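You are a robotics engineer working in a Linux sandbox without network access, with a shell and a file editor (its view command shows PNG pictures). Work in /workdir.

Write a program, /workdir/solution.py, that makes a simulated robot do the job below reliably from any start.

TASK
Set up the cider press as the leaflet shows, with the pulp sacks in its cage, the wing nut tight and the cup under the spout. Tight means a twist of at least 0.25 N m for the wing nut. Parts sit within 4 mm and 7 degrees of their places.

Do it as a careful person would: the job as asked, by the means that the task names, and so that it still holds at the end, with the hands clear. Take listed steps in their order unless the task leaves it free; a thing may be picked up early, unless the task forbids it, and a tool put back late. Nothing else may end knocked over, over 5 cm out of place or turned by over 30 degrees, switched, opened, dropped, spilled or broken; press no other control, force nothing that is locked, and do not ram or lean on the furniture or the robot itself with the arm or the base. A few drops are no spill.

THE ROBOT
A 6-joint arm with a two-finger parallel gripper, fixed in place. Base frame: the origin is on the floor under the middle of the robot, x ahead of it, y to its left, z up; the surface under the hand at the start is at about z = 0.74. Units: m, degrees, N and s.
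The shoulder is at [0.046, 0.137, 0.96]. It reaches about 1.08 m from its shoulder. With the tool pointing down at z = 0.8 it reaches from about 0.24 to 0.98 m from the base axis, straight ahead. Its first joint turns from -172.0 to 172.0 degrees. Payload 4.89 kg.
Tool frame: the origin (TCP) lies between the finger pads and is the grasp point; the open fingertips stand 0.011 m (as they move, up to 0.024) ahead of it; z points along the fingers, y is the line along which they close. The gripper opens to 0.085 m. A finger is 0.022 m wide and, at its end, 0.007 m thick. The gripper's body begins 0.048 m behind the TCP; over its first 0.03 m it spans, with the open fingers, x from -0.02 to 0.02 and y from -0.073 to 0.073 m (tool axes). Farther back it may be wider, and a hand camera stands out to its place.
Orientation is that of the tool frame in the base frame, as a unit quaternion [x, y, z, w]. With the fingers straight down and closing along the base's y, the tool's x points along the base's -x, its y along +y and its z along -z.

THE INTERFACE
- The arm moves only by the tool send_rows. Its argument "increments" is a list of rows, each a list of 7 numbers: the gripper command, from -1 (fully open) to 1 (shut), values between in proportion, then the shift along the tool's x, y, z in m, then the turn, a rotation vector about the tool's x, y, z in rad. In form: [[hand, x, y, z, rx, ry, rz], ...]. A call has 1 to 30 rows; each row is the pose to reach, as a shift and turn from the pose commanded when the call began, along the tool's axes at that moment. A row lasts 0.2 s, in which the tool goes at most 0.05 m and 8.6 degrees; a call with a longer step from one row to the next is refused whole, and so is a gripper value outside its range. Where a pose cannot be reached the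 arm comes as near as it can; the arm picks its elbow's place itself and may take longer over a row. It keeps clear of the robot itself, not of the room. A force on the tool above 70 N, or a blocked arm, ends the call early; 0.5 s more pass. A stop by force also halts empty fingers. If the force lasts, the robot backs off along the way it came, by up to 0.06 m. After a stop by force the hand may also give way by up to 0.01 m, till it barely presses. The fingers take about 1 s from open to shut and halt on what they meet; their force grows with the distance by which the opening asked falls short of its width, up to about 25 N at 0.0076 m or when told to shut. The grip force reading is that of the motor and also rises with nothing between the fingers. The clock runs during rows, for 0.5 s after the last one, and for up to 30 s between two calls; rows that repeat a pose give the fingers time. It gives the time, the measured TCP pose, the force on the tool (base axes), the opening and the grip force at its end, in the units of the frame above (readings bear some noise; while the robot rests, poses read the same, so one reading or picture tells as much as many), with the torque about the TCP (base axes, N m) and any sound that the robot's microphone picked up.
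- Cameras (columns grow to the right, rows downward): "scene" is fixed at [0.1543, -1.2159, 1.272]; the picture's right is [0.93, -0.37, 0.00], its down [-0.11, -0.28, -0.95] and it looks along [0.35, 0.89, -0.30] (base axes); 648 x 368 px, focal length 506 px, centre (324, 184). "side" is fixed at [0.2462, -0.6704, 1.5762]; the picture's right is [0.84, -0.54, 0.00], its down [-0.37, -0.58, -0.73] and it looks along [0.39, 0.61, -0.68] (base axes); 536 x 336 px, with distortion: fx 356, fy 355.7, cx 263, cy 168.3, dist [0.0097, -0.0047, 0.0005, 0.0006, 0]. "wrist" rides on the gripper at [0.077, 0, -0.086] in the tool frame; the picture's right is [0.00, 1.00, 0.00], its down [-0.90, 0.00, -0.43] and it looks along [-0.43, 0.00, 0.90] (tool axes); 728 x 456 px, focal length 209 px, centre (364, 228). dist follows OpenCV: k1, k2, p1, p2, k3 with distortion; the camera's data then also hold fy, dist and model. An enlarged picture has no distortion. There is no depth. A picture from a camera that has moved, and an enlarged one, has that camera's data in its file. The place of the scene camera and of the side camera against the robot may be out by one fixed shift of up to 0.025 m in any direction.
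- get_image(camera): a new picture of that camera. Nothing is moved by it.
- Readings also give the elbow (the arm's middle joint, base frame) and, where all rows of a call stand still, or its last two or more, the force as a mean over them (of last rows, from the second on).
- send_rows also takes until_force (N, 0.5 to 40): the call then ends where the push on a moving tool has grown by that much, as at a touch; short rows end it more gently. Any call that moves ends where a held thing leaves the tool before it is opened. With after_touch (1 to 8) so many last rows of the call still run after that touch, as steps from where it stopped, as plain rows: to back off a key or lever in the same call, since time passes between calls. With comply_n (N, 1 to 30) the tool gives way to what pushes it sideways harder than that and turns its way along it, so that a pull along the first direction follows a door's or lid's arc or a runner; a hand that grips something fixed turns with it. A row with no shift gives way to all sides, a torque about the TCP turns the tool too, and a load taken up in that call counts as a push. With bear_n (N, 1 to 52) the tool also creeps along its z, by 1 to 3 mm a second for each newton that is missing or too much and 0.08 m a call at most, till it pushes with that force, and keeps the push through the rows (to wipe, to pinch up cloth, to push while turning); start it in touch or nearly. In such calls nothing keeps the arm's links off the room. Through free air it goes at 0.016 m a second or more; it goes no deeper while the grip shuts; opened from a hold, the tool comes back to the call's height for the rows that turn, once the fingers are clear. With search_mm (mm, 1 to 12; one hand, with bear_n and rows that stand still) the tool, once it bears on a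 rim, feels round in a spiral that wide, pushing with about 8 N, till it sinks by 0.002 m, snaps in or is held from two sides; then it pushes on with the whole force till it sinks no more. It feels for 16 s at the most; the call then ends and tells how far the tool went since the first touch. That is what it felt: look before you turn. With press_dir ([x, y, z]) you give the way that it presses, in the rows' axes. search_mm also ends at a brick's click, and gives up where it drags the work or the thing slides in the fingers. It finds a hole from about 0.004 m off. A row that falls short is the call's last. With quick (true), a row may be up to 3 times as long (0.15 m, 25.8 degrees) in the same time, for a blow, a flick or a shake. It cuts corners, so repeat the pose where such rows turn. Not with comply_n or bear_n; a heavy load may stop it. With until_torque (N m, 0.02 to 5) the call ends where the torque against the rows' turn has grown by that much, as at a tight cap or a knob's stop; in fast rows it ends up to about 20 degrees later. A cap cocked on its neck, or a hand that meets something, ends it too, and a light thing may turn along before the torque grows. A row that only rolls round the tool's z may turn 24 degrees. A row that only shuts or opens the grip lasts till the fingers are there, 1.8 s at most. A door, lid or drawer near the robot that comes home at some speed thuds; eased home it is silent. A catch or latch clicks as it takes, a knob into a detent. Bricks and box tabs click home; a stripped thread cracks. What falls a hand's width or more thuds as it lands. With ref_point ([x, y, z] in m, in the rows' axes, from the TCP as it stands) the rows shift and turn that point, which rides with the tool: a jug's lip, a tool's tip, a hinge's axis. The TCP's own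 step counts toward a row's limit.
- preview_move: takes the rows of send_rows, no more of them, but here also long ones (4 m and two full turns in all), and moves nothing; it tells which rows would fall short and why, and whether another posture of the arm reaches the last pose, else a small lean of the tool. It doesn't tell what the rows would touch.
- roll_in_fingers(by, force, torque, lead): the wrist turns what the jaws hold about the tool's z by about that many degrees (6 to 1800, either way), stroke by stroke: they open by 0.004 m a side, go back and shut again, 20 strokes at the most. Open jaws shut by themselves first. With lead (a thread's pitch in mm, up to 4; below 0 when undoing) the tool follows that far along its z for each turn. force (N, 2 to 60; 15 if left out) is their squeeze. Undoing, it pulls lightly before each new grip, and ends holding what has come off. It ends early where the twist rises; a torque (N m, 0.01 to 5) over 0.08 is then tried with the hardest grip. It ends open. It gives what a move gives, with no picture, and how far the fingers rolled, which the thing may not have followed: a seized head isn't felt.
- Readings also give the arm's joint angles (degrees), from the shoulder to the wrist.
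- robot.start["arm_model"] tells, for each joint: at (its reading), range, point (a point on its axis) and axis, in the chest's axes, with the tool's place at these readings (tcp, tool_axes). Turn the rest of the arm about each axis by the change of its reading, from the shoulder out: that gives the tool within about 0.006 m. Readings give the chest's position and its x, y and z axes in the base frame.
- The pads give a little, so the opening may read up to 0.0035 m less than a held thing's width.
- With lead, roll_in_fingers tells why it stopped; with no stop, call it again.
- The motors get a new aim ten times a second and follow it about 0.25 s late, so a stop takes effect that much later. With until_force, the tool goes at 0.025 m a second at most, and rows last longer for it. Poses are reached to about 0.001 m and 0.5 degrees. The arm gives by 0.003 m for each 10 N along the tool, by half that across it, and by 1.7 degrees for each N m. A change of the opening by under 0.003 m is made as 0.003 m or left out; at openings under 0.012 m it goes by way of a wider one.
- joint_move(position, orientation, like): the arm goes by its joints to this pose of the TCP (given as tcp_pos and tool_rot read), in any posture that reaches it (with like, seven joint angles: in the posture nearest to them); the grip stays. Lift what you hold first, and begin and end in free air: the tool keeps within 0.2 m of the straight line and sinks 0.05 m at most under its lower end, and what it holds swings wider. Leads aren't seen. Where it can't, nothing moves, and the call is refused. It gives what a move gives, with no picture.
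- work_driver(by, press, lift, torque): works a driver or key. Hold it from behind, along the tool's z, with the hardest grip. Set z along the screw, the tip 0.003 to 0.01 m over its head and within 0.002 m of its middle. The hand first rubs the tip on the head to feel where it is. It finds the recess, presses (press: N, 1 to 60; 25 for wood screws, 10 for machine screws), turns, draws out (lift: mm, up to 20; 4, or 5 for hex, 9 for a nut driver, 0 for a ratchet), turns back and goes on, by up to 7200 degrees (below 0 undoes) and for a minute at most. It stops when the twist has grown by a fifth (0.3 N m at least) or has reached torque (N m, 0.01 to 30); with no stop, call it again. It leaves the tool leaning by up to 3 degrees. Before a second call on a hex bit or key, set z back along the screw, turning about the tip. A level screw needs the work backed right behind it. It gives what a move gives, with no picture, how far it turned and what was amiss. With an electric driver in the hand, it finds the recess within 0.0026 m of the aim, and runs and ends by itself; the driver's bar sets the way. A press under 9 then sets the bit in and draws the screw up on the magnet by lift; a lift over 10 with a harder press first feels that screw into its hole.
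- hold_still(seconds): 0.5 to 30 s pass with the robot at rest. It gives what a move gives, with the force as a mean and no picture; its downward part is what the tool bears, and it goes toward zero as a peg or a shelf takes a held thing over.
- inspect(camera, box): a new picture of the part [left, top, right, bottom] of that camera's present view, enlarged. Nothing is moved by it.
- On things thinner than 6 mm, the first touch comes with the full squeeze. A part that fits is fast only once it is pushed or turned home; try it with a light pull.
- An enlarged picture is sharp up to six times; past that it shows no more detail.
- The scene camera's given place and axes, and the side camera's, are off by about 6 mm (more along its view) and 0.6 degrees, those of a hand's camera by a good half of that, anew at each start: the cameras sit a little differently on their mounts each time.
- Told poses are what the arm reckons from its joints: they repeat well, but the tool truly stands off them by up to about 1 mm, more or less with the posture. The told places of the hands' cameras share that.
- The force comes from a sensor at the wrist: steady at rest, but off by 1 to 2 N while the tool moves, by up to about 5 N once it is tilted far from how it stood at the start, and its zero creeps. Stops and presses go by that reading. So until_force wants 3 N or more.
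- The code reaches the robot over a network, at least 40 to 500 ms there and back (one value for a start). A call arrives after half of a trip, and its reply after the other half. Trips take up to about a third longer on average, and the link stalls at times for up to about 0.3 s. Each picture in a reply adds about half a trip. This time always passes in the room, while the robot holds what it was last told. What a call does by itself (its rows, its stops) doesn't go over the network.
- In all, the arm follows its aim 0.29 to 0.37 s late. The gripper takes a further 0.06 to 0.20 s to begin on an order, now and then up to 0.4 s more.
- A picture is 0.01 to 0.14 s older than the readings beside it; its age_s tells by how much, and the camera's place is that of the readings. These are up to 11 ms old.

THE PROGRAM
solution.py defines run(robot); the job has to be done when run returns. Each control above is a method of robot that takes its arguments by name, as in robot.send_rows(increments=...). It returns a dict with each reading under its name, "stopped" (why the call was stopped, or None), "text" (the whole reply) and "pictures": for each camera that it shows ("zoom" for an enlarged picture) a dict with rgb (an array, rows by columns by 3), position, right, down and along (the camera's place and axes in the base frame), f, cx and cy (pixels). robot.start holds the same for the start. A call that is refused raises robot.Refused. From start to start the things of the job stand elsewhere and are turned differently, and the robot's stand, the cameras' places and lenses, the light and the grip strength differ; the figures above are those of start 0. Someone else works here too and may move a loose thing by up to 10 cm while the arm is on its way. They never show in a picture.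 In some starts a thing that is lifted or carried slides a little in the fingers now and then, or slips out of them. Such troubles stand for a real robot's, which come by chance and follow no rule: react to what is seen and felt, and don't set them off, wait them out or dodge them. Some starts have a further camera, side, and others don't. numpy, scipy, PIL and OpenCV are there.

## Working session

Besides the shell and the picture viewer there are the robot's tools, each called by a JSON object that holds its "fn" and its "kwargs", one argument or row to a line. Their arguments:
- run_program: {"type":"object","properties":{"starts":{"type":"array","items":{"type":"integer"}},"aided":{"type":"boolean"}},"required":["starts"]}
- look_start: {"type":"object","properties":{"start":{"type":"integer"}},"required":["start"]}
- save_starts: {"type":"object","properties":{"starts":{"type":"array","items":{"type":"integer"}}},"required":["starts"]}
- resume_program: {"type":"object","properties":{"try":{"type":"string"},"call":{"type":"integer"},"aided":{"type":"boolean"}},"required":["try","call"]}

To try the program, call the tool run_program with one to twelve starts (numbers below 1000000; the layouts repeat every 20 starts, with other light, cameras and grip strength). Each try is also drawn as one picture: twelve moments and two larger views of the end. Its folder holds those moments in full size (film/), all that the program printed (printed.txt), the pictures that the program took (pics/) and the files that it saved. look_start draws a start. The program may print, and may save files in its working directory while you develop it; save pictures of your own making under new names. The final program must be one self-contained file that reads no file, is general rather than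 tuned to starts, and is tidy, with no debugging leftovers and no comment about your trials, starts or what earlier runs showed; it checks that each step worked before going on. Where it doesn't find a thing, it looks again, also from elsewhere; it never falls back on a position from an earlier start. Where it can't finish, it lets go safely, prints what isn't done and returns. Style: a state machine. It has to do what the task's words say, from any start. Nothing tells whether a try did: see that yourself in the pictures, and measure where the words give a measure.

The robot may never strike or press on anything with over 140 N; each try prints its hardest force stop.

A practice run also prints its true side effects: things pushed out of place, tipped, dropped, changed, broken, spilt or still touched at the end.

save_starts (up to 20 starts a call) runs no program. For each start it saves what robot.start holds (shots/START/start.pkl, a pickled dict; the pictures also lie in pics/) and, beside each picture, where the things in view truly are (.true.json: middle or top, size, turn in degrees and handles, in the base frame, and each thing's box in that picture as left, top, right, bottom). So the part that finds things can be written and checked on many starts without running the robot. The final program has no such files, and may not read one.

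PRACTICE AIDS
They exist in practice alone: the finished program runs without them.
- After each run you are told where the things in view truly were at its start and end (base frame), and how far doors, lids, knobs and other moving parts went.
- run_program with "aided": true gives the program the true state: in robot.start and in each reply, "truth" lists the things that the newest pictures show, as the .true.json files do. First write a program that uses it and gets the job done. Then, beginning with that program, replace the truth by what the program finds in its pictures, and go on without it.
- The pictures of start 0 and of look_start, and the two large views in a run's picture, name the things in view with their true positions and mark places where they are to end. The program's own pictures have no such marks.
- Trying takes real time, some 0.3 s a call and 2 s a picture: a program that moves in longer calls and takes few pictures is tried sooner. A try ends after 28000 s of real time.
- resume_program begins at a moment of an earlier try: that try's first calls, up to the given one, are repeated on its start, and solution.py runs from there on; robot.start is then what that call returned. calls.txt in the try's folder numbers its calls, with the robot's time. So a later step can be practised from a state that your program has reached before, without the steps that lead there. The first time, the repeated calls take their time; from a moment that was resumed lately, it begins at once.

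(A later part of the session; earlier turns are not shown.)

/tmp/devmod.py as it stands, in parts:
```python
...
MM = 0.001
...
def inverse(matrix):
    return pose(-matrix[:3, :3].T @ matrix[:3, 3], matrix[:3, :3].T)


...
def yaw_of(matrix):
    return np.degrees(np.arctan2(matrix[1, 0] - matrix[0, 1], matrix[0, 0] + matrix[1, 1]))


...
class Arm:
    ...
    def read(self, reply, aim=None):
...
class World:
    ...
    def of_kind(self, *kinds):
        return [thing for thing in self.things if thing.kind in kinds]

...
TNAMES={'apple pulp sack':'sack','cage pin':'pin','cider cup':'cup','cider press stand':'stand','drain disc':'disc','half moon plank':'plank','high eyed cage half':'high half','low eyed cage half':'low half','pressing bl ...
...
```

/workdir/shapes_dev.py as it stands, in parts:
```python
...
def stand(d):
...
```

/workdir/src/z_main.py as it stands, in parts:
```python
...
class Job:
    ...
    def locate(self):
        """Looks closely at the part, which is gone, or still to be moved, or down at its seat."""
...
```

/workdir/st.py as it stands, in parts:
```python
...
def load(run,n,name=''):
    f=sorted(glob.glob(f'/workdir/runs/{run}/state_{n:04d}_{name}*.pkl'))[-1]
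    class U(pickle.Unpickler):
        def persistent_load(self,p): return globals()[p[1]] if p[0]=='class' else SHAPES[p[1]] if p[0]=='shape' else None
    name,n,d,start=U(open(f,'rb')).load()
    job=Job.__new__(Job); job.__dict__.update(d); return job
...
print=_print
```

```bash
cd /workdir && cat src/g_plan.py src/h_steps.py
```

```text
# ---------------------------------------------------------------------------------------------------------------
# Choosing grasps and ways
# ---------------------------------------------------------------------------------------------------------------

def round_pinches(width, floor, cost=0.0):
    return [((0, 0, floor), yaw, width, cost) for yaw in range(0, 180, 15)]


def slat_pinches():
    """Over the hoop on any slat, or on the middle ones as shallow as the sacks and the planks in the cage demand."""
    depths = [(76, 10.8, 0, angle) for angle in range(-80, 81, 20)]
    depths += [(*depth, angle) for depth in ((82, 10.8, 3), (95, 7.6, 4)) for angle in (-20, 0, 20)]
    return [(apply(turn(Z, angle), (66 + width / 2, 0, floor)), angle, width, cost + (angle / 35) ** 2)
            for floor, width, cost, angle in depths]


# Where each part may be pinched, in its own frame: the fingertips' lowest point, the yaw of the line along which
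# they close, the width there and a cost.
PINCHES = {
    'disc': round_pinches(27.6, 9.5),
    'sleeve': round_pinches(21.8, 66),
    'low half': slat_pinches(),
    'high half': slat_pinches(),
    'pin': round_pinches(13.4, 73),
    'sack': [((37.6, y, 48), 0, 43.8, (abs(y) - 19) / 2) for y in (-24, -19, 19, 24)],
    'plank': [((42.2, 0, 16), 90, 13.6, 0)],
    'block': [((x, 0, 17.5), 90, 25.6, 0) for x in (-20, 20)],
    'plate': round_pinches(31.2, 8.5),
    'nut': [((0, 0, 5), 0, 31.6, 0)],
    'cup': round_pinches(50.5, 26),
}
# The same for parts that have fallen over, in the frame of each of their fallen attitudes.
FALLEN_PINCHES = {
    'sack': [[((-35, 0, 45.5), 0, 70, 0)], [((35, 0, -30.5), 0, 70, 0)]],
    'sleeve': [[((72, 0, -7.5), 90, 21.8, 0)]],
    'pin': [[((80, 0, -1), 90, 13.4, 0)]],
    'cup': [[((34, 0, -8), 90, 49.5, 0)]],
    'nut': [[((11, 0, 5), 0, 22, 0)]],
    'low half': [[((x, y, -7), 90, 7.6, 5) for x in (12, 58)] for y in (-69.8, 69.8)],
    'high half': [[((x, y, -7), 90, 7.6, 5) for x in (12, 58)] for y in (-69.8, 69.8)],
}
SPARE_TO_TAKE = 14 * MM
STEEPEST = 75


class Grasp:
    """The tool's pose in a part's frame, and the part's width between the pads."""

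    def __init__(self, tool, width, cost=0.0):
        self.tool, self.width, self.cost = tool, width, cost

    def opening(self, spare):
        return min(self.width + spare, WIDEST)


@functools.cache
def grasps_of(kind):
    """Each pinch with the hand leaning by various angles, as far as the part itself leaves room."""
    grasps = []
    for attitude, pinches in zip([pose()] + FALLEN.get(kind, []), [PINCHES[kind]] + FALLEN_PINCHES.get(kind, [])):
        for (floor, yaw, width, cost), lean, flip in itertools.product(pinches, range(-80, 81, 10), (90, -90)):
            rise = 6 * np.cos(np.radians(lean)) + 11 * abs(np.sin(np.radians(lean)))
            tool = (inverse(attitude) @ shift(*(np.add(floor, (0, 0, rise)) * MM)) @ turn(Z, yaw + flip)
                    @ turn(Y, lean) @ TOOL_DOWN @ shift(z=6 * MM - fingertip_reach(width * MM)))
            points = apply(inverse(tool), SHAPES[kind].cloud)
            if all(hand_shape(opening).distance(points).min() > 0.8 * MM
                   for opening in ((width + 4) * MM, min(width * MM + SPARE_TO_TAKE, WIDEST))):
                grasps.append(Grasp(tool, width * MM, cost))
    return grasps


def lean_of(tool):
    return angle_between(tool[:3, 2], -Z)


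class Planner:
    """Judges poses of the hand against the world, and finds free ways between them."""

    OVER_PARTS = 0.135

    def __init__(self, world, kinematics):
        self.world, self.kinematics = world, kinematics

    def raised(self, tool, opening, height, load=None):
        """The pose straight above in which neither the hand nor its load, a (thing, grasp), is lower than a height."""
        lowest = apply(tool, hand_shape(opening).corners)[:, 2].min()
        if load:
            lowest = min(lowest, apply(tool @ inverse(load[1].tool), load[0].shape.corners)[:, 2].min())
        return shift(z=max(0.0, height - lowest)) @ tool

    def safe_height(self, tool):
        """How high the hand and its load have to rise from here before they go across."""
        near_stand = np.hypot(*(tool[:2, 3] - self.world.stand.place[:2, 3])) < 0.11
        return self.world.table + (SPINDLE_TIP + 20 * MM if near_stand else self.OVER_PARTS)

    def reach_cost(self, tool):
        """What a pose costs the arm; without end where it is out of reach or a link comes near something."""
        angles = self.kinematics.solve(tool)
        if angles is None or self.world.arm_clearance(self.kinematics.spheres(tool, angles)) < 10 * MM:
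            return np.inf
        return (20 / angles[2]) ** 4 + (angles[5] / 170) ** 6

    def stop_cost(self, tool, thing, grasp, spare, limit=np.inf, least=1.0 * MM):
        """What it costs to take or leave a part here, coming and going straight from above."""
        cost = (lean_of(tool) / 35) ** 2
        hand = hand_shape(grasp.opening(spare))
        if cost >= limit or lean_of(tool) > STEEPEST or (cost := cost + self.reach_cost(tool)) >= limit:
            return np.inf
        room = min(self.world.clearance(hand_shape(grasp.opening(gap)), tool, [thing])
                   for gap in np.linspace(0, spare, 2 + int(spare / 0.02)))
        if room < least or (cost := cost + 12 * MM / room) >= limit or self.world.overhung(hand, tool, [thing]):
            return np.inf
        return cost + self.reach_cost(self.raised(tool, grasp.width, self.safe_height(tool), (thing, grasp)))

    def best_goal(self, thing, grasp, goals, spare, start, limit, known):
        """The cheapest of the goals for a part that is held with this grasp, and its cost."""
        best, roll = None, self.kinematics.roll(start)
        for goal in goals:
            tool = goal @ grasp.tool
            key = (tool.round(4) + 0.0).tobytes()
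            if key not in known:
                known[key] = self.stop_cost(tool, thing, grasp, spare)
            cost = known[key] + abs(self.kinematics.roll(tool) - roll) / 400
            if cost < limit:
                best, limit = goal, cost
        return best, limit

    def transfer(self, thing, errand, banned=()):
        """The cheapest grasp that is free both where the part lies and at a goal of the errand, with that goal."""
        picks = []
        for grasp in grasps_of(thing.kind):
            tool = thing.place @ grasp.tool
            if grasp not in banned and abs(tool[2, 1]) < 0.45 and lean_of(tool) < STEEPEST:
                goals = errand.goals(self, grasp)
                least_lean = min((lean_of(goal @ grasp.tool) for goal in goals), default=180)
                if least_lean < STEEPEST:
                    picks.append((grasp.cost + (lean_of(tool) / 35) ** 2 + (least_lean / 35) ** 2, grasp, tool, goals))
        best, limit, first_bound, known = None, np.inf, 0, {}
        for bound, grasp, tool, goals in sorted(picks, key=lambda pick: pick[0]):
            if bound + 1.2 >= limit or best and bound > first_bound + 1.5:
                break
            cost = grasp.cost + self.stop_cost(tool, thing, grasp, SPARE_TO_TAKE, limit - grasp.cost - 0.6, 2 * MM)
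            if cost < limit:
                goal, rest = self.best_goal(thing, grasp, goals, errand.spare, tool, limit - cost, known)
                if goal is not None:
                    first_bound = first_bound if best else bound
                    best, limit = (grasp, goal), cost + rest
        return best

    def free(self, tool, opening, load, margin=12 * MM):
        ignored = [load[0]] if load else []
        return (self.reach_cost(tool) < np.inf
                and self.world.clearance(hand_shape(opening), tool, ignored, margin) >= margin
                and (not load or self.world.clearance(load[0].shape, tool @ inverse(load[1].tool), ignored, margin)
                     >= margin))

    def crossings(self, start, end, load):
        """Ways across: with a load kept as level as it is, else by the shortest swing of the wrist."""
        if load:
            yaw = yaw_of(end @ inverse(start))
            for angle in (yaw, yaw - np.copysign(360, yaw)):
                upright = pose(end[:3, 3], (turn(Z, -angle) @ end)[:3, :3])
                count = int(max(gap_between(start, upright)[0] / 0.04, (abs(angle) + gap_between(start, upright)[1]) / 7))
                twist = twist_between(start, upright)
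                path = [twisted(start, share * twist, start[:3, 3]) for share in np.linspace(0, 1, count + 2)[1:]]
                path = [twisted(tool, np.r_[0, 0, 0, 0, 0, np.radians(angle) * (index + 1) / len(path)], tool[:3, 3])
                        for index, tool in enumerate(path)]
                if np.all(abs(np.diff([self.kinematics.roll(tool) for tool in [start] + path])) < 90):
                    yield path
        yield self.kinematics.between(start, end)

    def route(self, start, end, opening, load=None):
        """A free way that goes up, across and down, or None."""
        for extra_start, extra_end in sorted(itertools.product((0, 0.05, 0.1, 0.16), repeat=2), key=sum):
            first = self.raised(start, opening, self.safe_height(start) + extra_start, load)
            last = self.raised(end, opening, self.safe_height(end) + extra_end, load)
            if self.reach_cost(first) + self.reach_cost(last) < np.inf:
                for path in self.crossings(first, last, load):
                    if all(self.free(tool, opening, load) for tool in path):
                        return [straight(start, first), path, straight(last, end)]
        return None


# ---------------------------------------------------------------------------------------------------------------
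# Errands: the leaflet's steps, and putting a part aside
# ---------------------------------------------------------------------------------------------------------------

class Errand:
    """Where a part is to be let go, and how.

    aside: how far from the goal, along the stand's x, it comes down before it is moved in.
    overrun: how far past the goal the hand may feel for it. slack: how far short of the goal a touch may come.
    spare: by how much the fingers open.
    """

    aside, overrun, slack, spare = 0.0, 4 * MM, 3.5 * MM, 6 * MM

    def goals(self, planner, grasp):
        raise NotImplementedError

    def landing(self, world, goal):
        """Where the part should be once it is let go."""
        return goal

    def retreat(self, tool):
        """The way that the opened hand has to go before it may rise."""
        return []


class Step(Errand):
    """A part and its seat in the stand's frame. It sits equally well in so many turns about its own axis.

    leeway: by how much it may be shifted, raised, turned and tilted and still count as down at its seat.
    """

    leeway = 15 * MM, 3.5 * MM, 25, 6

    def __init__(self, name, kind, position, yaw=0, turns=1, aside=0):
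        self.name, self.kind, self.turns, self.aside = name, kind, turns, aside * MM
        self.seat = shift(*np.multiply(position, MM)) @ turn(Z, yaw)
        self.troubles = 0

    def seats(self, world):
        return [world.stand.place @ self.seat @ turn(Z, 360 * index / self.turns) for index in range(self.turns)]

    def goals(self, planner, grasp):
        return self.seats(planner.world)

    def error(self, world, part):
        """How far the part's middle is shifted from its seat, in the seat's axes, and how far the part is turned."""
        place = inverse(self.seats(world)[0]) @ part.place
        yaw = 0 if self.kind in ROUND else wrapped(yaw_of(place), 360 / self.turns)
        return apply(place, part.shape.middle) - part.shape.middle, yaw

    def miss(self, world, part):
        """How far a part is from the seat, as a share of what is allowed."""
        offset, yaw = self.error(world, part)
        return max(np.linalg.norm(offset) / (4 * MM), np.hypot(yaw, tilt_of(part.place)) / 7)

    def is_down(self, world, part):
        """Whether the part stands on what is to bear it, at its seat or close by."""
        offset, yaw = self.error(world, part)
        return np.all(np.abs([np.hypot(*offset[:2]), offset[2], yaw, tilt_of(part.place)]) < self.leeway)

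    def guess(self, world, part, views):
        """The pose from which to fit a part that is down."""
        return part.place


class CageStep(Step):
    """A cage half has to bring its eyes to the places of the pins as well."""

    def miss(self, world, part):
        strays = apply(part.place, EYES) - apply(self.seats(world)[0], EYES)
        return max(super().miss(world, part), np.linalg.norm(strays, axis=1).max() / (4 * MM))


class PinStep(Step):
    """A pin goes where the cage's upper eye really is."""

    slack = 9 * MM

    def seats(self, world):
        seats = super().seats(world)
        eyes = apply(world.of_kind('high half')[0].place, EYES)
        offset = min(eyes - seats[0][:3, 3], key=np.linalg.norm)
        return [shift(*offset[:2]) @ seat for seat in seats]


class SackStep(Step):
    """The fingers do not fit into the cage beside a sack, so it is let go with them just over the rim.

    The spindle leaves only an off-centre pinch. The sack's far end sinks as the grip fades, so that end starts high
    and the fingers open wide.
    """

    overrun, slack, spare = 0.0, 2 * MM, 30 * MM
    leeway = 28 * MM, 8 * MM, 35, 12

    def goals(self, planner, grasp):
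        side, middle = np.sign(grasp.tool[1, 3]), SHAPES['sack'].middle
        goal = (self.seats(planner.world)[0] @ shift(2 * MM, -side * MM) @ shift(*middle) @ turn(X, -10 * side)
                @ shift(*-middle))
        lowest = apply(goal @ grasp.tool, hand_shape(grasp.width).corners)[:, 2].min()
        return [shift(z=planner.world.table + CAGE_TOP + 2.5 * MM - lowest) @ goal]

    def landing(self, world, goal):
        return self.seats(world)[0]

    def guess(self, world, part, views):
        return sack_in_cage(views, self.seats(world)[0], world.bodies(part))


class PuttingBack(Errand):
    """Lets a part go with the tool where it took it."""

    slack = 15 * MM

    def __init__(self, tool):
        self.tool = tool

    def goals(self, planner, grasp):
        return [self.tool @ inverse(grasp.tool)]


class Shifting(Errand):
    """Lays a fallen part on a free spot with its top toward the robot, from where the hand can stand it up."""

    slack = 15 * MM

    def __init__(self, world, part):
        rests = [turn(Z, yaw) @ resting(part.kind, pose(rotation=part.place[:3, :3])) for yaw in range(0, 360, 30)]
        self.places = [shift(*spot) @ rest for spot in world.free_spots(part)[:4] for rest in rests if rest[0, 2] < -0.4]

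    def goals(self, planner, grasp):
        return self.places


class Parking(Errand):
    """Sets a part upright on a free spot, a pin into a holder.

    A fallen sack or nut can only be held by its base and its top. It is set down tilted over the far edge of its base,
    as little as the lower finger allows. As the barely opened fingers draw back, the upper one tips it onto its base.
    """

    TILTS = {'sack': 26.5, 'nut': 36}
    slack = 15 * MM

    def __init__(self, world, part):
        self.kind, self.spots = part.kind, world.free_spots(part)[:4]
        if part.kind in self.TILTS:
            self.spare = 3.5 * MM
        if part.kind == 'pin':
            others = [pin.middle for pin in world.of_kind('pin') if pin is not part]
            self.spots = [holder.place[:3, 3] for holder in world.of_kind('holder')
                          if all(np.linalg.norm(holder.middle - other) > 0.04 for other in others)]

    def goals(self, planner, grasp):
        tipping, side = self.kind in self.TILTS and abs(grasp.tool[0, 2]) > 0.95, np.sign(grasp.tool[0, 2])
        if not tipping and lean_of(grasp.tool) > 66.5:
            return []
        rest = resting(self.kind, turn(Y, side * self.TILTS[self.kind] if tipping else 0))
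        goals = [shift(*spot) @ turn(Z, yaw) @ rest for spot in self.spots for yaw in range(0, 360, 30)]
        return [goal for goal in goals
                if not tipping or planner.free(self.retreat(goal @ grasp.tool)[-1], grasp.width, None, MM)]

    def landing(self, world, goal):
        pivot = min(apply(goal, SHAPES[self.kind].corners), key=lambda corner: corner[2])
        return shift(*pivot) @ turn(np.cross(goal[:3, 2], Z), tilt_of(goal)) @ shift(*-pivot) @ goal

    def retreat(self, tool):
        if abs(tool[2, 1]) < 0.5:
            return []
        return [shift(*-length * MM * unit(tool[:3, 2] * (1, 1, 0))) @ tool for length in (5, 12, 20, 28, 36, 48, 65)]


EYES = np.array([(0, -86.8, 90), (0, 86.8, 90)]) * MM
ROUND = ('sleeve', 'pin', 'plate', 'nut', 'cup')
NUT_SEAT, NUT_PITCH = 230 * MM, 2 * MM


def leaflet():
    return [Step('drain disc', 'disc', (0, 0, 90), turns=12),
            Step('spindle sleeve', 'sleeve', (0, 0, 114), turns=12),
            CageStep('low-eyed cage half', 'low half', (0, 0, 90), aside=3),
            CageStep('high-eyed cage half', 'high half', (0, 0, 90), 180, aside=-2),
            PinStep('left cage pin', 'pin', (0, 86.8, 112), turns=12),
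            PinStep('right cage pin', 'pin', (0, -86.8, 112), turns=12),
            SackStep('far pulp sack', 'sack', (0, 0, 98)),
            SackStep('near pulp sack', 'sack', (0, 0, 98), 180),
            Step('far plank', 'plank', (0, 0, 168)),
            Step('near plank', 'plank', (0, 0, 168), 180),
            Step('left block', 'block', (0, 26.4, 182), turns=2),
            Step('right block', 'block', (0, -26.4, 182), turns=2),
            Step('thrust plate', 'plate', (0, 0, 208), turns=12),
            Step('wing nut', 'nut', (0, 0, 240), turns=12),
            Step('cup', 'cup', (-129.4, 0, 17), turns=12, aside=-25)]
```

```bash
cd /workdir && cat src/a_head.py src/e_arm.py src/c_hand.py; cat dev/log.py dev/common.py dev/exp3.py
```

```text
"""Sets up the cider press in the leaflet's order.

Every part has a small solid model. The hand camera finds the parts by matching the models' edges, a planner
chooses a grasp that is free and within reach both where the part lies and where it belongs, and a state machine
takes each part through find, grasp, carry, set down and check.
"""
import functools
import itertools

import cv2
import numpy as np
from numpy.lib.stride_tricks import sliding_window_view
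from scipy.linalg import block_diag
from scipy.ndimage import maximum_filter
from scipy.spatial import ConvexHull
from scipy.spatial.transform import Rotation

MM = 0.001
X, Y, Z = np.eye(3)


# ---------------------------------------------------------------------------------------------------------------
# Poses: 4 x 4 matrices, in metres
# ---------------------------------------------------------------------------------------------------------------

def pose(position=(0, 0, 0), rotation=None):
    matrix = np.eye(4)
    matrix[:3, 3] = position
    if rotation is not None:
        matrix[:3, :3] = rotation
    return matrix


def turn(axis, degrees):
    return pose(rotation=Rotation.from_rotvec(np.radians(degrees) * unit(axis)).as_matrix())


def shift(x=0.0, y=0.0, z=0.0):
    return pose((x, y, z))


def inverse(matrix):
    return pose(-matrix[:3, :3].T @ matrix[:3, 3], matrix[:3, :3].T)


def apply(matrix, points):
    return np.asarray(points) @ matrix[:3, :3].T + matrix[:3, 3]


def unit(vector):
    vector = np.asarray(vector, float)
    return vector / np.maximum(np.linalg.norm(vector, axis=-1, keepdims=True), 1e-12)


def rotation_vector(matrix):
    return Rotation.from_matrix(matrix[:3, :3]).as_rotvec()


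def twisted(matrix, twist, about):
    """The pose shifted by twist[:3] and turned by twist[3:] about a point, all in the outer frame."""
    rotation = Rotation.from_rotvec(twist[3:]).as_matrix()
    return pose(about + twist[:3] - rotation @ about, rotation) @ matrix


def twist_between(a, b):
    return np.r_[b[:3, 3] - a[:3, 3], rotation_vector(b @ inverse(a))]


def angle_between(a, b):
    return np.degrees(np.arccos(np.clip(unit(a) @ unit(b), -1, 1)))


def tilt_of(matrix):
    return angle_between(matrix[:3, 2], Z)


def yaw_of(matrix):
    return np.degrees(np.arctan2(matrix[1, 0] - matrix[0, 1], matrix[0, 0] + matrix[1, 1]))


def wrapped(degrees, period=360):
    return (degrees + period / 2) % period - period / 2


def gap_between(a, b):
    """Distance and angle from one pose to another."""
    return np.linalg.norm(a[:3, 3] - b[:3, 3]), np.degrees(np.linalg.norm(rotation_vector(inverse(a) @ b)))


# ---------------------------------------------------------------------------------------------------------------
# The arm
# ---------------------------------------------------------------------------------------------------------------

WIDEST = 0.085
TOOL_DOWN = turn(Y, 180)


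class Kinematics:
    """Joint angles and link positions of the arm, in the posture that it starts in."""

    def __init__(self, start):
        model = start['arm_model']
        joints = [0, 1, 3, 4, 5, 6]
        points, axes = np.array(model['point'])[joints], np.array(model['axis'])[joints]
        self.base = np.array(start['chest position']) + points[0]
        self.upper, self.fore = (np.linalg.norm(np.cross(points[i + 1] - points[i], axes[1])) for i in (1, 2))
        self.link = np.linalg.norm(np.cross(points[4] - points[5], axes[5]))
        self.hand = np.linalg.norm(np.cross(model['tcp'] - points[4], axes[4]))
        self.offsets = (points[1:5] - points[0]) @ axes[1]
        self.limits = np.array(model['range'])[joints] + (5, -5)
        self.limits[2, 0], self.limits[4] = 16, (22, 158)

    def _frames(self, position, direction):
        """The wrist's centre, the direction of the arm's plane, its normal, and the last link before the wrist."""
        wrist = position - self.hand * direction - self.base
        sine = np.clip(self.offsets[3] / max(np.hypot(*wrist[:2]), 1e-6), -1, 1)
        heading = np.arctan2(wrist[1], wrist[0]) - np.arcsin(sine)
        normal = np.array([-np.sin(heading), np.cos(heading), 0])
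        return wrist, heading, normal, unit(np.cross(direction, normal))

    def solve(self, tool):
        """The six joint angles at a pose of the tool, or None where it is out of reach."""
        wrist, heading, normal, link = self._frames(tool[:3, 3], tool[:3, 2])
        outward = np.cross(normal, Z)
        out, up = (wrist - self.link * link) @ outward, (wrist - self.link * link)[2]
        cosine = (out ** 2 + up ** 2 - self.upper ** 2 - self.fore ** 2) / (2 * self.upper * self.fore)
        if abs(cosine) >= 1:
            return None
        elbow = np.arccos(cosine)
        shoulder = np.arctan2(out, up) - np.arctan2(self.fore * np.sin(elbow), self.upper + self.fore * cosine)
        angles = np.degrees([heading, shoulder, elbow, shoulder + elbow + np.arctan2(link[2], link @ outward),
                             np.arccos(np.clip(tool[:3, 2] @ normal, -1, 1)),
                             np.arctan2(link @ tool[:3, 1], -link @ tool[:3, 0])])
        return angles if np.all((angles > self.limits[:, 0]) & (angles < self.limits[:, 1])) else None

    def roll(self, tool):
        link = self._frames(tool[:3, 3], tool[:3, 2])[3]
        return np.degrees(np.arctan2(link @ tool[:3, 1], -link @ tool[:3, 0]))

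    def rolled(self, position, direction, roll):
        """The tool's pose with its last joint at the given angle."""
        link = self._frames(position, direction)[3]
        return pose(position, np.column_stack([-link, np.cross(link, direction), direction])) @ turn(Z, roll)

    def spheres(self, tool, angles):
        """Centres of balls of 55 mm radius that cover the forearm and the wrist."""
        wrist, _, normal, link = self._frames(tool[:3, 3], tool[:3, 2])
        lean = np.radians(angles[1])
        elbow = self.upper * (np.cross(normal, Z) * np.sin(lean) + Z * np.cos(lean)) + self.offsets[1] * normal
        bend = wrist - self.link * link
        end = bend + (self.offsets[2] - self.offsets[3]) * normal
        return self.base + np.vstack([np.linspace(elbow, end, 12), np.linspace(end - 0.02 * normal, bend, 4),
                                      np.linspace(bend - 0.02 * link, wrist + 0.02 * link, 5),
                                      [wrist - 0.02 * tool[:3, 2], wrist + 0.03 * tool[:3, 2]]])

    def between(self, start, end, step=0.04, angle=7.0):
        """Poses along a straight line, with the last joint turning the way that its range allows."""
        rolls = self.roll(start), self.roll(end)
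        swing = angle_between(start[:3, 2], end[:3, 2])
        count = int(max(gap_between(start, end)[0] / step, (swing + abs(rolls[1] - rolls[0])) / angle))
        return [self.rolled(start[:3, 3] + share * (end[:3, 3] - start[:3, 3]),
                            unit(start[:3, 2] + share * (end[:3, 2] - start[:3, 2])),
                            rolls[0] + share * (rolls[1] - rolls[0]))
                for share in np.linspace(0, 1, count + 2)[1:]]


def straight(start, end, step=0.04, angle=7.0):
    """Poses along the shortest way from one pose to another."""
    distance, swing = gap_between(start, end)
    count = int(max(distance / step, swing / angle)) + 1
    return [twisted(start, twist_between(start, end) * (index + 1) / count, start[:3, 3]) for index in range(count)]


class Arm:
    """Sends poses of the tool as rows. It keeps the latest readings and the pose last commanded, its aim."""

    def __init__(self, robot):
        self.robot = robot
        self.kinematics = Kinematics(robot.start)
        self.asked_opening = WIDEST
        self.mount = CAMERA_MOUNT
        self.read(robot.start)

    def read(self, reply, aim=None):
        self.tool = pose(reply['tcp_pos'], Rotation.from_quat(reply['tool_rot']).as_matrix())
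        self.opening, self.force = reply['finger_gap'], np.array(reply['force'])
        self.torque = np.array(reply['wrist_torque'])
        if aim is None or reply['stopped'] or max(np.divide(gap_between(aim, self.tool), (3 * MM, 1.5))) > 1:
            self.aim = self.tool
        else:
            self.aim = twisted(aim, 0.3 * twist_between(aim, self.tool), aim[:3, 3])
        return reply['stopped']

    def rows(self, path):
        """The poses as rows, with turns that run on past half a circle instead of starting again from the other side."""
        command, rows, last = float(np.clip(1 - 2 * self.asked_opening / WIDEST, -1, 1)), [], np.zeros(3)
        for step in inverse(self.aim) @ np.array(path):
            short = rotation_vector(step)
            last = min(short, short - 2 * np.pi * unit(short), key=lambda way: np.linalg.norm(way - last))
            rows.append([command] + np.r_[step[:3, 3], last].tolist())
        return rows

    def send(self, path, **options):
        return self.read(self.robot.send_rows(increments=self.rows(path), **options), path[-1])

    def reaches(self, path):
        """Whether the robot itself finds the poses within its reach."""
        path = path[::-1][::1 + len(path) // 30][::-1]
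        return 'every row is in reach' in self.robot.preview_move(increments=self.rows(path))['text']

    def follow(self, path, **options):
        """Runs through the poses and tells why the arm stopped early, if it did."""
        while path:
            path = [tool for a, b in zip([self.aim] + path, path) for tool in straight(a, b, 0.048, 8.3)]
            count = next((index for index, tool in enumerate(path) if gap_between(self.aim, tool)[1] > 165), 30)
            count = min(count, 30)
            if stopped := self.send(path[:count], **options):
                return stopped
            path = path[count:]
        return None

    def set_opening(self, opening):
        self.asked_opening = opening
        self.send([self.aim])

    def wait(self, seconds=0.5):
        self.read(self.robot.hold_still(seconds=seconds), self.aim)

    def picture(self, points=None):
        """A picture of the hand camera, enlarged round the points."""
        whole = self.robot.start['pictures']['wrist']
        size = np.array(whole['rgb'].shape[1::-1])
        if points is not None:
            local = apply(inverse(self.tool @ self.mount), points)
            pixels = whole['f'] * local[:, :2] / np.maximum(local[:, 2:], 0.01) + (whole['cx'], whole['cy'])
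            pixels = np.clip(pixels, 0, size)
            span = size * max(np.max(np.ptp(pixels, axis=0) / size), 1 / 6)
            if span[0] < 0.9 * size[0]:
                corner = np.clip((pixels.min(0) + pixels.max(0) - span) / 2, 0, size - span)
                reply = self.robot.inspect(camera='wrist', box=np.r_[corner, corner + span].round().tolist())
                return View(reply['pictures']['zoom'], self.opening, self.mount)
        return View(self.robot.get_image(camera='wrist')['pictures']['wrist'], self.opening, self.mount)


def viewpoints(target, distance, lean, bearing, yaw):
    """Poses of the tool, best first, for looking at a target along a line that leans toward a bearing."""
    sight = turn(Z, bearing) @ turn(Y, -lean) @ turn(Z, yaw - bearing) @ TOOL_DOWN
    outward = np.cross(target, Z)
    for scale, (extra, pitch) in itertools.product((1, 0.85, 0.7), ((0, 6), (10, 0), (20, 0))):
        tool = turn(outward, extra) @ sight @ turn(Y, pitch)
        eye = target - scale * distance * sight[:3, 2]
        yield shift(*(eye - tool[:3, :3] @ CAMERA_MOUNT[:3, 3])) @ tool


HANDS = {}


def fingertip_reach(opening):
    """How far the fingertips stand ahead of the TCP: the fingers swing forward as they close."""
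    return (np.sqrt(57.5 ** 2 - (opening / MM / 2 - 5.7) ** 2) - 33.2) * MM


def hand_shape(opening, with_camera=True):
    """The gripper in the tool frame."""
    gap = round(max(opening, 0) / MM)
    key = gap, with_camera
    if key not in HANDS:
        y, tip = gap / 2, fingertip_reach(gap * MM) / MM
        swing = 1 - gap / 85
        elbow_y, elbow_z = 73 - 10 * swing ** 2, -92 + 26 * swing
        camera = [[x, side, z] for x, z in ((98, -107), (87, -85), (66, -96), (77, -117)) for side in (-12, 12)]
        pieces = [np.vstack([box((-18, 18), (-22, 22), (-49,)), box((-18, 18), (-42, 42), (-80, -104))]),
                  lathe((38, -103), (38, -200), count=12), box((-57, -33), (-13, 13), (-83, -120))]
        if with_camera:
            pieces += [np.array(camera), np.vstack([box((70,), (-6, 6), (-105, -114)), box((36,), (-6, 6), (-119, -128))])]
        for side in (1, -1):
            finger = [box((-11, 11), (y, y + 7), (tip, tip - 37.5)),
                      box((-8, 8), (y + 7, y + 13), (tip - 6, tip - 38)),
                      np.vstack([box((-14, 14), (y + 2, y + 14), (tip - 38,)),
                                 box((-14, 14), (y + 2, y + 30), (tip - 45, tip - 52))]),
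                      np.vstack([box((-19.5, 19.5), (y + 2, y + 13), (tip - 45,)), box((-19.5, 19.5), (6, 20), (-80,))]),
                      np.vstack([box((-11, 11), (y + 19, y + 30), (tip - 50,)),
                                 box((-11, 11), (elbow_y - 14, elbow_y), (elbow_z + 3, elbow_z - 6))])]
            pieces += [piece * (1, side, 1) for piece in finger]
        HANDS[key] = Shape([(piece, None) for piece in pieces], pitch=4)
    return HANDS[key]
def nearest_truth(robot,kind,middle):
    tr=[x for x in robot.last if TNAMES.get(x['name'])==kind]
    return min(tr,key=lambda x:np.linalg.norm(x['centre']-middle)) if tr else None
def vs_truth(robot,thing):
    x=nearest_truth(robot,thing.kind,thing.middle)
    return f"| truth d{(thing.middle-x['centre'])/MM} yaw {wrapped(yaw_of(thing.place)-x['yaw']-90,360/SYMMETRY[thing.kind]):.0f} tilt {tilt_of(thing.place):.0f}/{x['tilt']}" if x else ''
_recognition=recognition
LAST=[]
def recognition(views,kind,place,others,*a,**o):
    r=_recognition(views,kind,place,others,*a,**o); LAST.append((views,kind,r)); del LAST[:-2]
    return r
def snap(name,views,kind,place):
    cv2.imwrite(name,np.hstack([overlay(v,[(SHAPES[kind],place,(0,255,0))]) for v in views]))
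class Dev(Job):
    STOP=None
    def confirm(self,thing,views,*a,**o):
        before=thing.place; ok=super().confirm(thing,views,*a,**o); place,sc=LAST[-1][2]
        log(f'>  fit#{self.robot.n} {thing.kind} x{len(views)} {sc:.2f} {"" if ok else "NO "}moved {(apply(place,thing.shape.middle)-apply(before,thing.shape.middle))/MM} {gap_between(before,place)[1]:.0f}deg',vs_truth(self.robot,thing))
        snap(f'fit_{self.robot.n:04d}_{len(views)}.jpg',views,thing.kind,place)
        return ok
    def renew(self,sweeps):
        old=list(self.world.things); super().renew(sweeps)
        self.robot.last=self.robot.last+self.robot.truth
        log('>  found',' '.join(f"{t.kind}{np.round(t.middle/MM).astype(int).tolist()}/{tilt_of(t.place):.0f}" for t in self.world.things if t not in old))
        for i,s in enumerate(sweeps): cv2.imwrite(f'scan_{self.robot.n:04d}_{i}.jpg',np.hstack([overlay(v,[(t.shape,t.place,(0,255,0)) for t in self.world.things if t.kind not in BULKY]) for v in s.views]))
    def holds(self):
        before=self.grasp.tool; r=super().holds(); m=self.part.shape.middle; view=LAST[0][0][0]; txt=''
        for g,sc in r:
            txt+=f" {sc:.2f} {(apply(inverse(g.tool),m)-apply(inverse(before),m))/MM} {np.degrees(rotation_vector(inverse(g.tool)@before)).round()}"
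        self.part.place=view.tool@inverse(before)
        log(f'>  hold#{self.robot.n}{txt} gap {self.arm.opening/MM:.1f} prior',vs_truth(self.robot,self.part))
        cv2.imwrite(f'hold_{self.robot.n:04d}.jpg',overlay(view,[(self.part.shape,view.tool@inverse(g.tool),c) for (g,_),c in zip(r,((0,255,0),(255,0,255)))]))
        return r
    def settle(self,thing,step):
        before=thing.place; super().settle(thing,step)
        log(f'>  settle {thing.kind} {LAST[-1][2][1]:.2f} error {step.error(self.world,thing)[0]/MM} {step.error(self.world,thing)[1]:.0f}',vs_truth(self.robot,thing))
        x=nearest_truth(self.robot,thing.kind,thing.middle); st=nearest_truth(self.robot,'stand',thing.middle) or ([x for x in self.robot.truth if 'stand' in x['name']]+[None])[0]
        if x and st:
            S=shift(*st['centre'][:2],.74)@turn(Z,st['yaw']+90)@shift(.0325); seat=S@step.seat
            log(f">> {step.name}: miss {step.miss(self.world,thing):.2f} TRUE {(apply(inverse(S),x['centre'])/MM-apply(step.seat,thing.shape.middle)/MM).round(1)} yaw {0 if thing.kind in ROUND else wrapped(x['yaw']+90-yaw_of(seat),360/step.turns):.0f} tilt {x['tilt']} t{self.robot.t:.0f}")
    def stand_in_place(self):
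        global fit
        f=fit; keep=[]
        fit=lambda *a,**k:(keep.append(f(*a,**k)),keep[-1])[1]
        try: ok=super().stand_in_place()
        finally: fit=f
        log(f'>  stand {keep[0][1]:.2f}/{keep[1][1]:.2f} {rel(self.world.stand.place,keep[1][0])}')
        return ok
    def lower(self,tool):
        h=super().lower(tool); log(f'>  lower#{self.robot.n} {h/MM:.1f} F{self.arm.force}'); return h
    def survey(self):
        st=[x for x in self.robot.truth if 'stand' in x['name']]
        log('>  mount',rel(CAMERA_MOUNT,self.arm.mount),st and (apply(self.world.stand.place,(-.0325,0,0))-(*st[0]['centre'][:2],.74))/MM)
        return super().survey()
    def take(self):
        log(f'>  grasp lean {lean_of(self.part.place@self.grasp.tool):.0f}/{lean_of(self.goal@self.grasp.tool):.0f} at {self.grasp.tool[:3,3]/MM} {type(self.errand).__name__}')
        return super().take()
    def attempt(self,state):
        log(f'== {state.__name__} {self.step.name} #{self.robot.n} t{self.robot.t:.0f}')
        if state.__name__ not in ('next_step','plan','take','set_down','report','check','slide','release'): save_state(self,state.__name__)
        if self.STOP==(state.__name__,self.step.kind): return None
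        return super().attempt(state)
    def run(self,state=None):
        state=state or self.find_stand
        while state: state=self.attempt(state)
_print=print
def print(*a): log('>>!',*a); _print(*a)
def run(robot):
    job,state=load_state(Dev,Proxy(robot)) if RESUME else (Dev(Proxy(robot)),None)
    try: job.run(state)
    except Exception:
        log(traceback.format_exc()); print(job.step.name, traceback.format_exc()[-300:])


# ---- development only ----
import time, json, pickle, traceback
np.set_printoptions(precision=1, suppress=True, linewidth=200)
LOG = open('log.txt', 'w')
def log(*a):
    LOG.write(' '.join(map(str,a))+'\n'); LOG.flush()
TNAMES={'apple pulp sack':'sack','cage pin':'pin','cider cup':'cup','cider press stand':'stand','drain disc':'disc','half moon plank':'plank','high eyed cage half':'high half','low eyed cage half':'low half','pressing block':'block','spindle sleeve':'sleeve','thrust plate':'plate','wing nut':'nut'}
class Proxy:
    def __init__(self, robot):
        self._r=robot; self.start=robot.start; self.Refused=robot.Refused; self.n=0; self.truth=list(robot.start.get('truth') or []); self.last=[]; self.t=0
    def __getattr__(self, name):
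        f=getattr(self._r,name)
        def call(**k):
            self.n+=1
            r=f(**k)
            if r.get('truth'): self.last=r['truth']
            if name=='preview_move' and 'every row is in reach' not in r['text']: log(f">  preview#{self.n} of {len(k['increments'])}:",r['text'][:400].replace('\n',' | '))
            if 'tcp_pos' in r:
                self.t=r['t']
                o={a:b for a,b in k.items() if a!='increments'}
                extra=' '.join(l for l in r['text'].split('\n') if not any(l.startswith(p) for p in ('t:','tcp_pos','tool_rot','force','wrist_torque','finger_gap','gripper_force','joint','elbow','chest','truth')))
                log(f"  #{self.n} t{r['t']:.0f} {name[:4]}{len(k.get('increments',[]))} {o or ''} p{np.array(r['tcp_pos'])/MM} F{np.array(r['force'])} T{np.round(r['wrist_torque'],2).tolist()} gap{r['finger_gap']/MM:.1f} g{r['gripper_force']:.0f} {r['stopped'] or ''} {extra[:300]}")
            return r
        return call
def truth_guesses(x):
    n=TNAMES[x['name']]; s=SHAPES[n]; t=x['tilt']; out=[]
    if n=='sack' and t>45:
        Rs=[turn(Z,yaw)@b for b in (turn(Y,-90),turn(Y,90)) for yaw in range(0,180,15)]
    else:
        Rs=[turn(turn(Z,a)[:3,0],t if t>=3 else 0)@turn(Z,x['yaw']+90) for a in ([0] if t<3 else range(0,360,30))]
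    return n,[shift(*(np.array(x['centre'])-apply(R,s.middle)))@R for R in Rs]
def overlay(view,items):
    im=view.rgb[:,:,::-1].copy()
    for shape,place,col in items:
        i=shape.outline(apply(inverse(place),view.camera[:3,3]))
        px,_=view.project(apply(place,shape.points[i]))
        for p in px:
            if view.contains(p): cv2.circle(im,tuple((p+.5).astype(int).tolist()),1,col,-1)
    return im
def rel(a,b):
    """b relative to a, printed"""
    d=inverse(a)@b
    return f"{d[:3,3]/MM} {np.degrees(rotation_vector(d))}"

import io, base64, zlib
RESUME=None
class _P(pickle.Pickler):
    def persistent_id(self,o):
        if isinstance(o,type) and globals().get(o.__name__) is o and o.__module__==Thing.__module__: return ('class',o.__name__)
        if isinstance(o,Shape): return ('shape',[k for k,v in SHAPES.items() if v is o][0])
        if isinstance(o,Proxy): return ('robot',)
        if isinstance(o,View): return ('view',)
def save_state(job,name):
    d=dict(job.__dict__); d['views']=[]
    d={k:v for k,v in d.items() if not callable(v)}
    st=job.robot.start; w=st['pictures']['wrist']
    _P(open(f'state_{job.robot.n:04d}_{name}.pkl','wb')).dump((name,job.robot.n,d,{'pictures':{'wrist':dict(f=w['f'],cx=w['cx'],cy=w['cy'],rgb=np.zeros(w['rgb'].shape[:2]+(0,)))},'truth':job.robot.truth}))
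def load_state(cls,robot):
    class U(pickle.Unpickler):
        def persistent_load(self,p):
            return globals()[p[1]] if p[0]=='class' else SHAPES[p[1]] if p[0]=='shape' else robot if p[0]=='robot' else None
    blob=RESUME[min(RESUME,key=lambda k:abs(k[0]-robot.start['t'])+100*np.linalg.norm(np.subtract(k[1:],np.array(robot.start['tcp_pos']))))]
    name,n,d,start=U(io.BytesIO(zlib.decompress(base64.b64decode(blob)))).load(); robot.t=robot.start['t']
    [setattr(t,"corrections",getattr(t,"corrections",0)) for t in d["world"].things]
    robot.start=start; robot.truth=start['truth']; robot.n=n
    job=cls.__new__(cls); job.__dict__.update(d)
    return job,getattr(job,name)

import random
class Exp(Dev):
    """natural flow; some parts are dropped till they fall over"""
    left=None
    def rise(self):
        if self.left is None:
            random.seed(int(self.world.stand.place[0,3]*1e5))
            self.left={'spindle sleeve':3,random.choice(['low-eyed cage half','high-eyed cage half']):3,'left cage pin':2,'wing nut':3,'cup':2}
        part=self.part; name=self.step.name
        if self.load and tilt_of(part.place)>45: self.left[name]=0
        if not self.load or not self.left.get(name) or self.errand is not self.step or gap_between(self.arm.aim,self.taken_at)[0]>.01: return super().rise()
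        self.left[name]-=1; self.step.troubles=0
        arm=self.arm; h=random.uniform(.09,.14)
        self.feel(straight(arm.aim,shift(z=h)@arm.aim,.02))
        self.load=None; part.place=self.origin
        arm.set_opening(min(arm.opening+.008,WIDEST)); arm.wait(1.5)
        raise Trouble(f'DROP {h/MM:.0f}')
def run(robot):
    job,state=load_state(Exp,Proxy(robot)) if RESUME else (Exp(Proxy(robot)),None)
    try: job.run(state)
    except Exception:
        log(traceback.format_exc()); print(traceback.format_exc()[-300:])
```

```bash
cd /workdir && export OMP_NUM_THREADS=1 && cat > t1.py <<'E'
exec(open('st.py').read())
job=load('030_start71',68)
for t in job.world.things:
    if t.kind in('stand','mat','leaflet','cloth'): print(t.kind,t.place[:3,3].round(3),round(yaw_of(t.place),1))
import glob
for s in range(20):
    d=json.load(open(glob.glob(f'shots/{s}/pics/*scene.true.json')[0]))
    if s==0: print(json.dumps(d)[:1500])
E
timeout 100 python3 -u t1.py
```

```text
stand [0.6 0.2 0.7] 0.7
mat [ 0.6 -0.1  0.7] 0.1
leaflet [ 0.6 -0.1  0.7] 0.1
mat [0.5 0.4 0.7] 0.1
cloth [0.5 0.4 0.7] 0.1
{"time_s": 0.0, "things": [{"name": "cider press stand", "centre": [0.661, 0.045, 0.863], "size": [0.2, 0.26, 0.247], "yaw": -91.0, "tilt": 0, "foot_top_z": [0.74, 0.987], "box": [269, 132, 377, 234]}, {"name": "drain disc", "centre": [0.755, -0.161, 0.764], "size": [0.129, 0.129, 0.024], "yaw": -90.0, "tilt": 0, "foot_top_z": [0.752, 0.776], "box": [359, 222, 409, 244]}, {"name": "spindle sleeve", "centre": [0.707, 0.276, 0.794], "size": [0.022, 0.022, 0.084], "yaw": 112.0, "tilt": 0, "foot_top_z": [0.752, 0.836], "box": [306, 164, 312, 175]}, {"name": "low eyed cage half", "centre": [0.754, 0.404, 0.802], "size": [0.19, 0.084, 0.1], "yaw": -87.0, "tilt": 0, "foot_top_z": [0.752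, 0.852], "box": [290, 146, 322, 174]}, {"name": "high eyed cage half", "centre": [0.637, 0.398, 0.802], "size": [0.19, 0.084, 0.1], "yaw": -87.0, "tilt": 0, "foot_top_z": [0.752, 0.852], "box": [258, 150, 291, 188]}, {"name": "cage pin", "centre": [0.794, 0.224, 0.798], "size": [0.014, 0.014, 0.092], "yaw": -87.0, "tilt": 2, "foot_top_z": [0.752, 0.844], "box": [337, 163, 341, 172]}, {"name": "apple pulp sack", "centre": [0.448, 0.426, 0.78], "size": [0.113, 0.046, 0.07], "yaw": 3.0, "tilt": 11, "foot_top_z": [0.735, 0.826], "box": [205, 164, 241, 191]}, {"name": "half moon plank", "centre": [0.613, -0.162, 0.767], "size": [0.127, 0.063, 0.03], "yaw": -90.0, "tilt": 0, "foot_top_z": [0.752, 0.782], "box": [314, 229, 348, 254]}, {"name": "pressing block", "centre": [0.534, -0.162, 0.765], "size": [0.0
```

```bash
cd /workdir && export OMP_NUM_THREADS=1 && cat > t1.py <<'E'
exec(open('st.py').read())
job=load('030_start71',68)
for t in job.world.things:
    if t.kind in('stand','mat','leaflet','cloth'): print(t.kind,(t.place[:3,3]/MM).round(),round(yaw_of(t.place),1))
import glob
for s in range(20):
    th={}
    for f in glob.glob(f'shots/{s}/pics/*.true.json'):
        for x in json.load(open(f))['things']: th[x['name'],tuple(x['centre'])]=x
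    st=[x for x in th.values() if 'stand' in x['name']][0]
    other={x['name']:(np.array(x['centre'][:2])-st['centre'][:2])/MM for x in th.values() if x['name'] not in TNAMES}
    xs=np.array([x['centre'][:2] for x in th.values() if x['name'] in TNAMES])-st['centre'][:2]
    print(s,st['centre'],st['yaw'],other,(xs.min(0)/MM).round(),(xs.max(0)/MM).round())
for r in sorted(glob.glob('runs/02[4-9]*')+glob.glob('runs/03*')):
    fs=sorted(glob.glob(r+'/state_*locate.pkl'))
    if not fs: continue
    try: job=load(os.path.basename(r),int(os.path.basename(fs[0]).split('_')[1]),'locate')
    except Exception as e: print(r,e); continue
    S=inverse(job.world.stand.place)
    print(r,[(((S@t.place)[:2,3]/MM).round(),round(yaw_of(S@t.place),1)) for t in job.world.of_kind('mat')])
E
timeout 200 python3 -u t1.py
```

```text
stand [571. 154. 739.] 0.7
mat [ 551. -146.  740.] 0.1
leaflet [ 551. -146.  740.] 0.1
mat [541. 434. 738.] 0.1
cloth [541. 434. 738.] 0.1
0 [0.661, 0.045, 0.863] -91.0 {} [-226. -472.] [133. 381.]
1 [0.75, 0.145, 0.863] -90.0 {} [-193. -428.] [150. 404.]
2 [0.611, 0.053, 0.863] -90.0 {} [-190. -469.] [138. 432.]
3 [0.6, 0.145, 0.863] -90.0 {} [-176. -419.] [163. 409.]
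4 [0.65, 0.095, 0.863] -90.0 {} [-166. -376.] [150. 389.]
5 [0.6, 0.095, 0.863] -90.0 {} [-213. -468.] [151. 404.]
6 [0.62, 0.152, 0.863] -90.0 {} [-234. -469.] [130. 370.]
7 [0.65, 0.045, 0.863] -90.0 {} [-213. -424.] [149. 345.]
8 [0.602, -0.001, 0.863] -89.0 {} [-172. -379.] [147. 422.]
9 [0.65, 0.095, 0.863] -90.0 {} [-210. -375.] [147. 470.]
10 [0.711, 0.001, 0.863] -91.0 {} [-220. -381.] [138. 356.]
11 [0.6, 0.145, 0.863] -90.0 {} [-215. -425.] [149. 391.]
12 [0.614, 0.101, 0.863] -93.0 {} [-202. -437.] [143. 450.]
13 [0.75, -0.005, 0.863] -90.0 {} [-194. -457.] [149. 403.]
14 [0.7, 0.145, 0.863] -90.0 {} [-183. -425.] [151. 402.]
15 [0.7, 0.145, 0.863] -90.0 {} [-133. -384.] [147. 422.]
16 [0.7, -0.005, 0.863] -90.0 {} [-179. -405.] [150. 443.]
17 [0.602, 0.046, 0.863] -88.0 {} [-201. -430.] [147. 397.]
18 [0.7, -0.005, 0.863] -90.0 {} [-202. -375.] [149. 467.]
19 [0.627, 0.001, 0.863] -90.0 {} [-233. -381.] [123. 391.]
runs/024_start43 [(array([ -13., -290.]), np.float64(-0.0)), (array([-12., 291.]), np.float64(-0.1))]
runs/025_start45 [(array([ -12., -290.]), np.float64(-0.1)), (array([-22., 291.]), np.float64(5.0))]
runs/026_start49 [(array([ -13., -290.]), np.float64(0.1)), (array([ -8., 287.]), np.float64(-2.6))]
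runs/026_start57 [(array([ -19., -293.]), np.float64(-1.9)), (array([-10., 288.]), np.float64(-1.9))]
runs/026_start58 [(array([ -12., -289.]), np.float64(-0.0)), (array([-11., 290.]), np.float64(-0.1))]
runs/026_start65 [(array([ -15., -288.]), np.float64(-0.3)), (array([-17., 291.]), np.float64(4.7))]
runs/027_start60 [(array([ -16., -291.]), np.float64(1.3)), (array([-41., 298.]), np.float64(4.4))]
runs/027_start63 [(array([ -12., -289.]), np.float64(-0.1)), (array([-10., 290.]), np.float64(-0.2))]
runs/027_start66 [(array([ -35., -297.]), np.float64(-0.7)), (array([-28., 283.]), np.float64(-0.7))]
runs/027_start79 [(array([ -41., -296.]), np.float64(-0.2)), (array([-39., 285.]), np.float64(-0.2))]
runs/028_start60 [(array([ -15., -290.]), np.float64(1.4)), (array([-41., 298.]), np.float64(4.5))]
runs/028_start63 [(array([ -12., -289.]), np.float64(-0.2)), (array([ -9., 291.]), np.float64(-0.2))]
runs/028_start66 [(array([ -35., -297.]), np.float64(-0.7)), (array([-29., 283.]), np.float64(-0.7))]
runs/028_start79 [(array([ -40., -296.]), np.float64(-0.1)), (array([-40., 285.]), np.float64(-0.2))]
runs/029_start62 [(array([ -25., -297.]), np.float64(-0.1)), (array([-21., 283.]), np.float64(-0.1))]
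runs/029_start64 [(array([ -13., -290.]), np.float64(0.0)), (array([-12., 290.]), np.float64(-0.0))]
runs/030_start68 [(array([ -23., -293.]), np.float64(-1.6)), (array([ -5., 286.]), np.float64(-1.6))]
```

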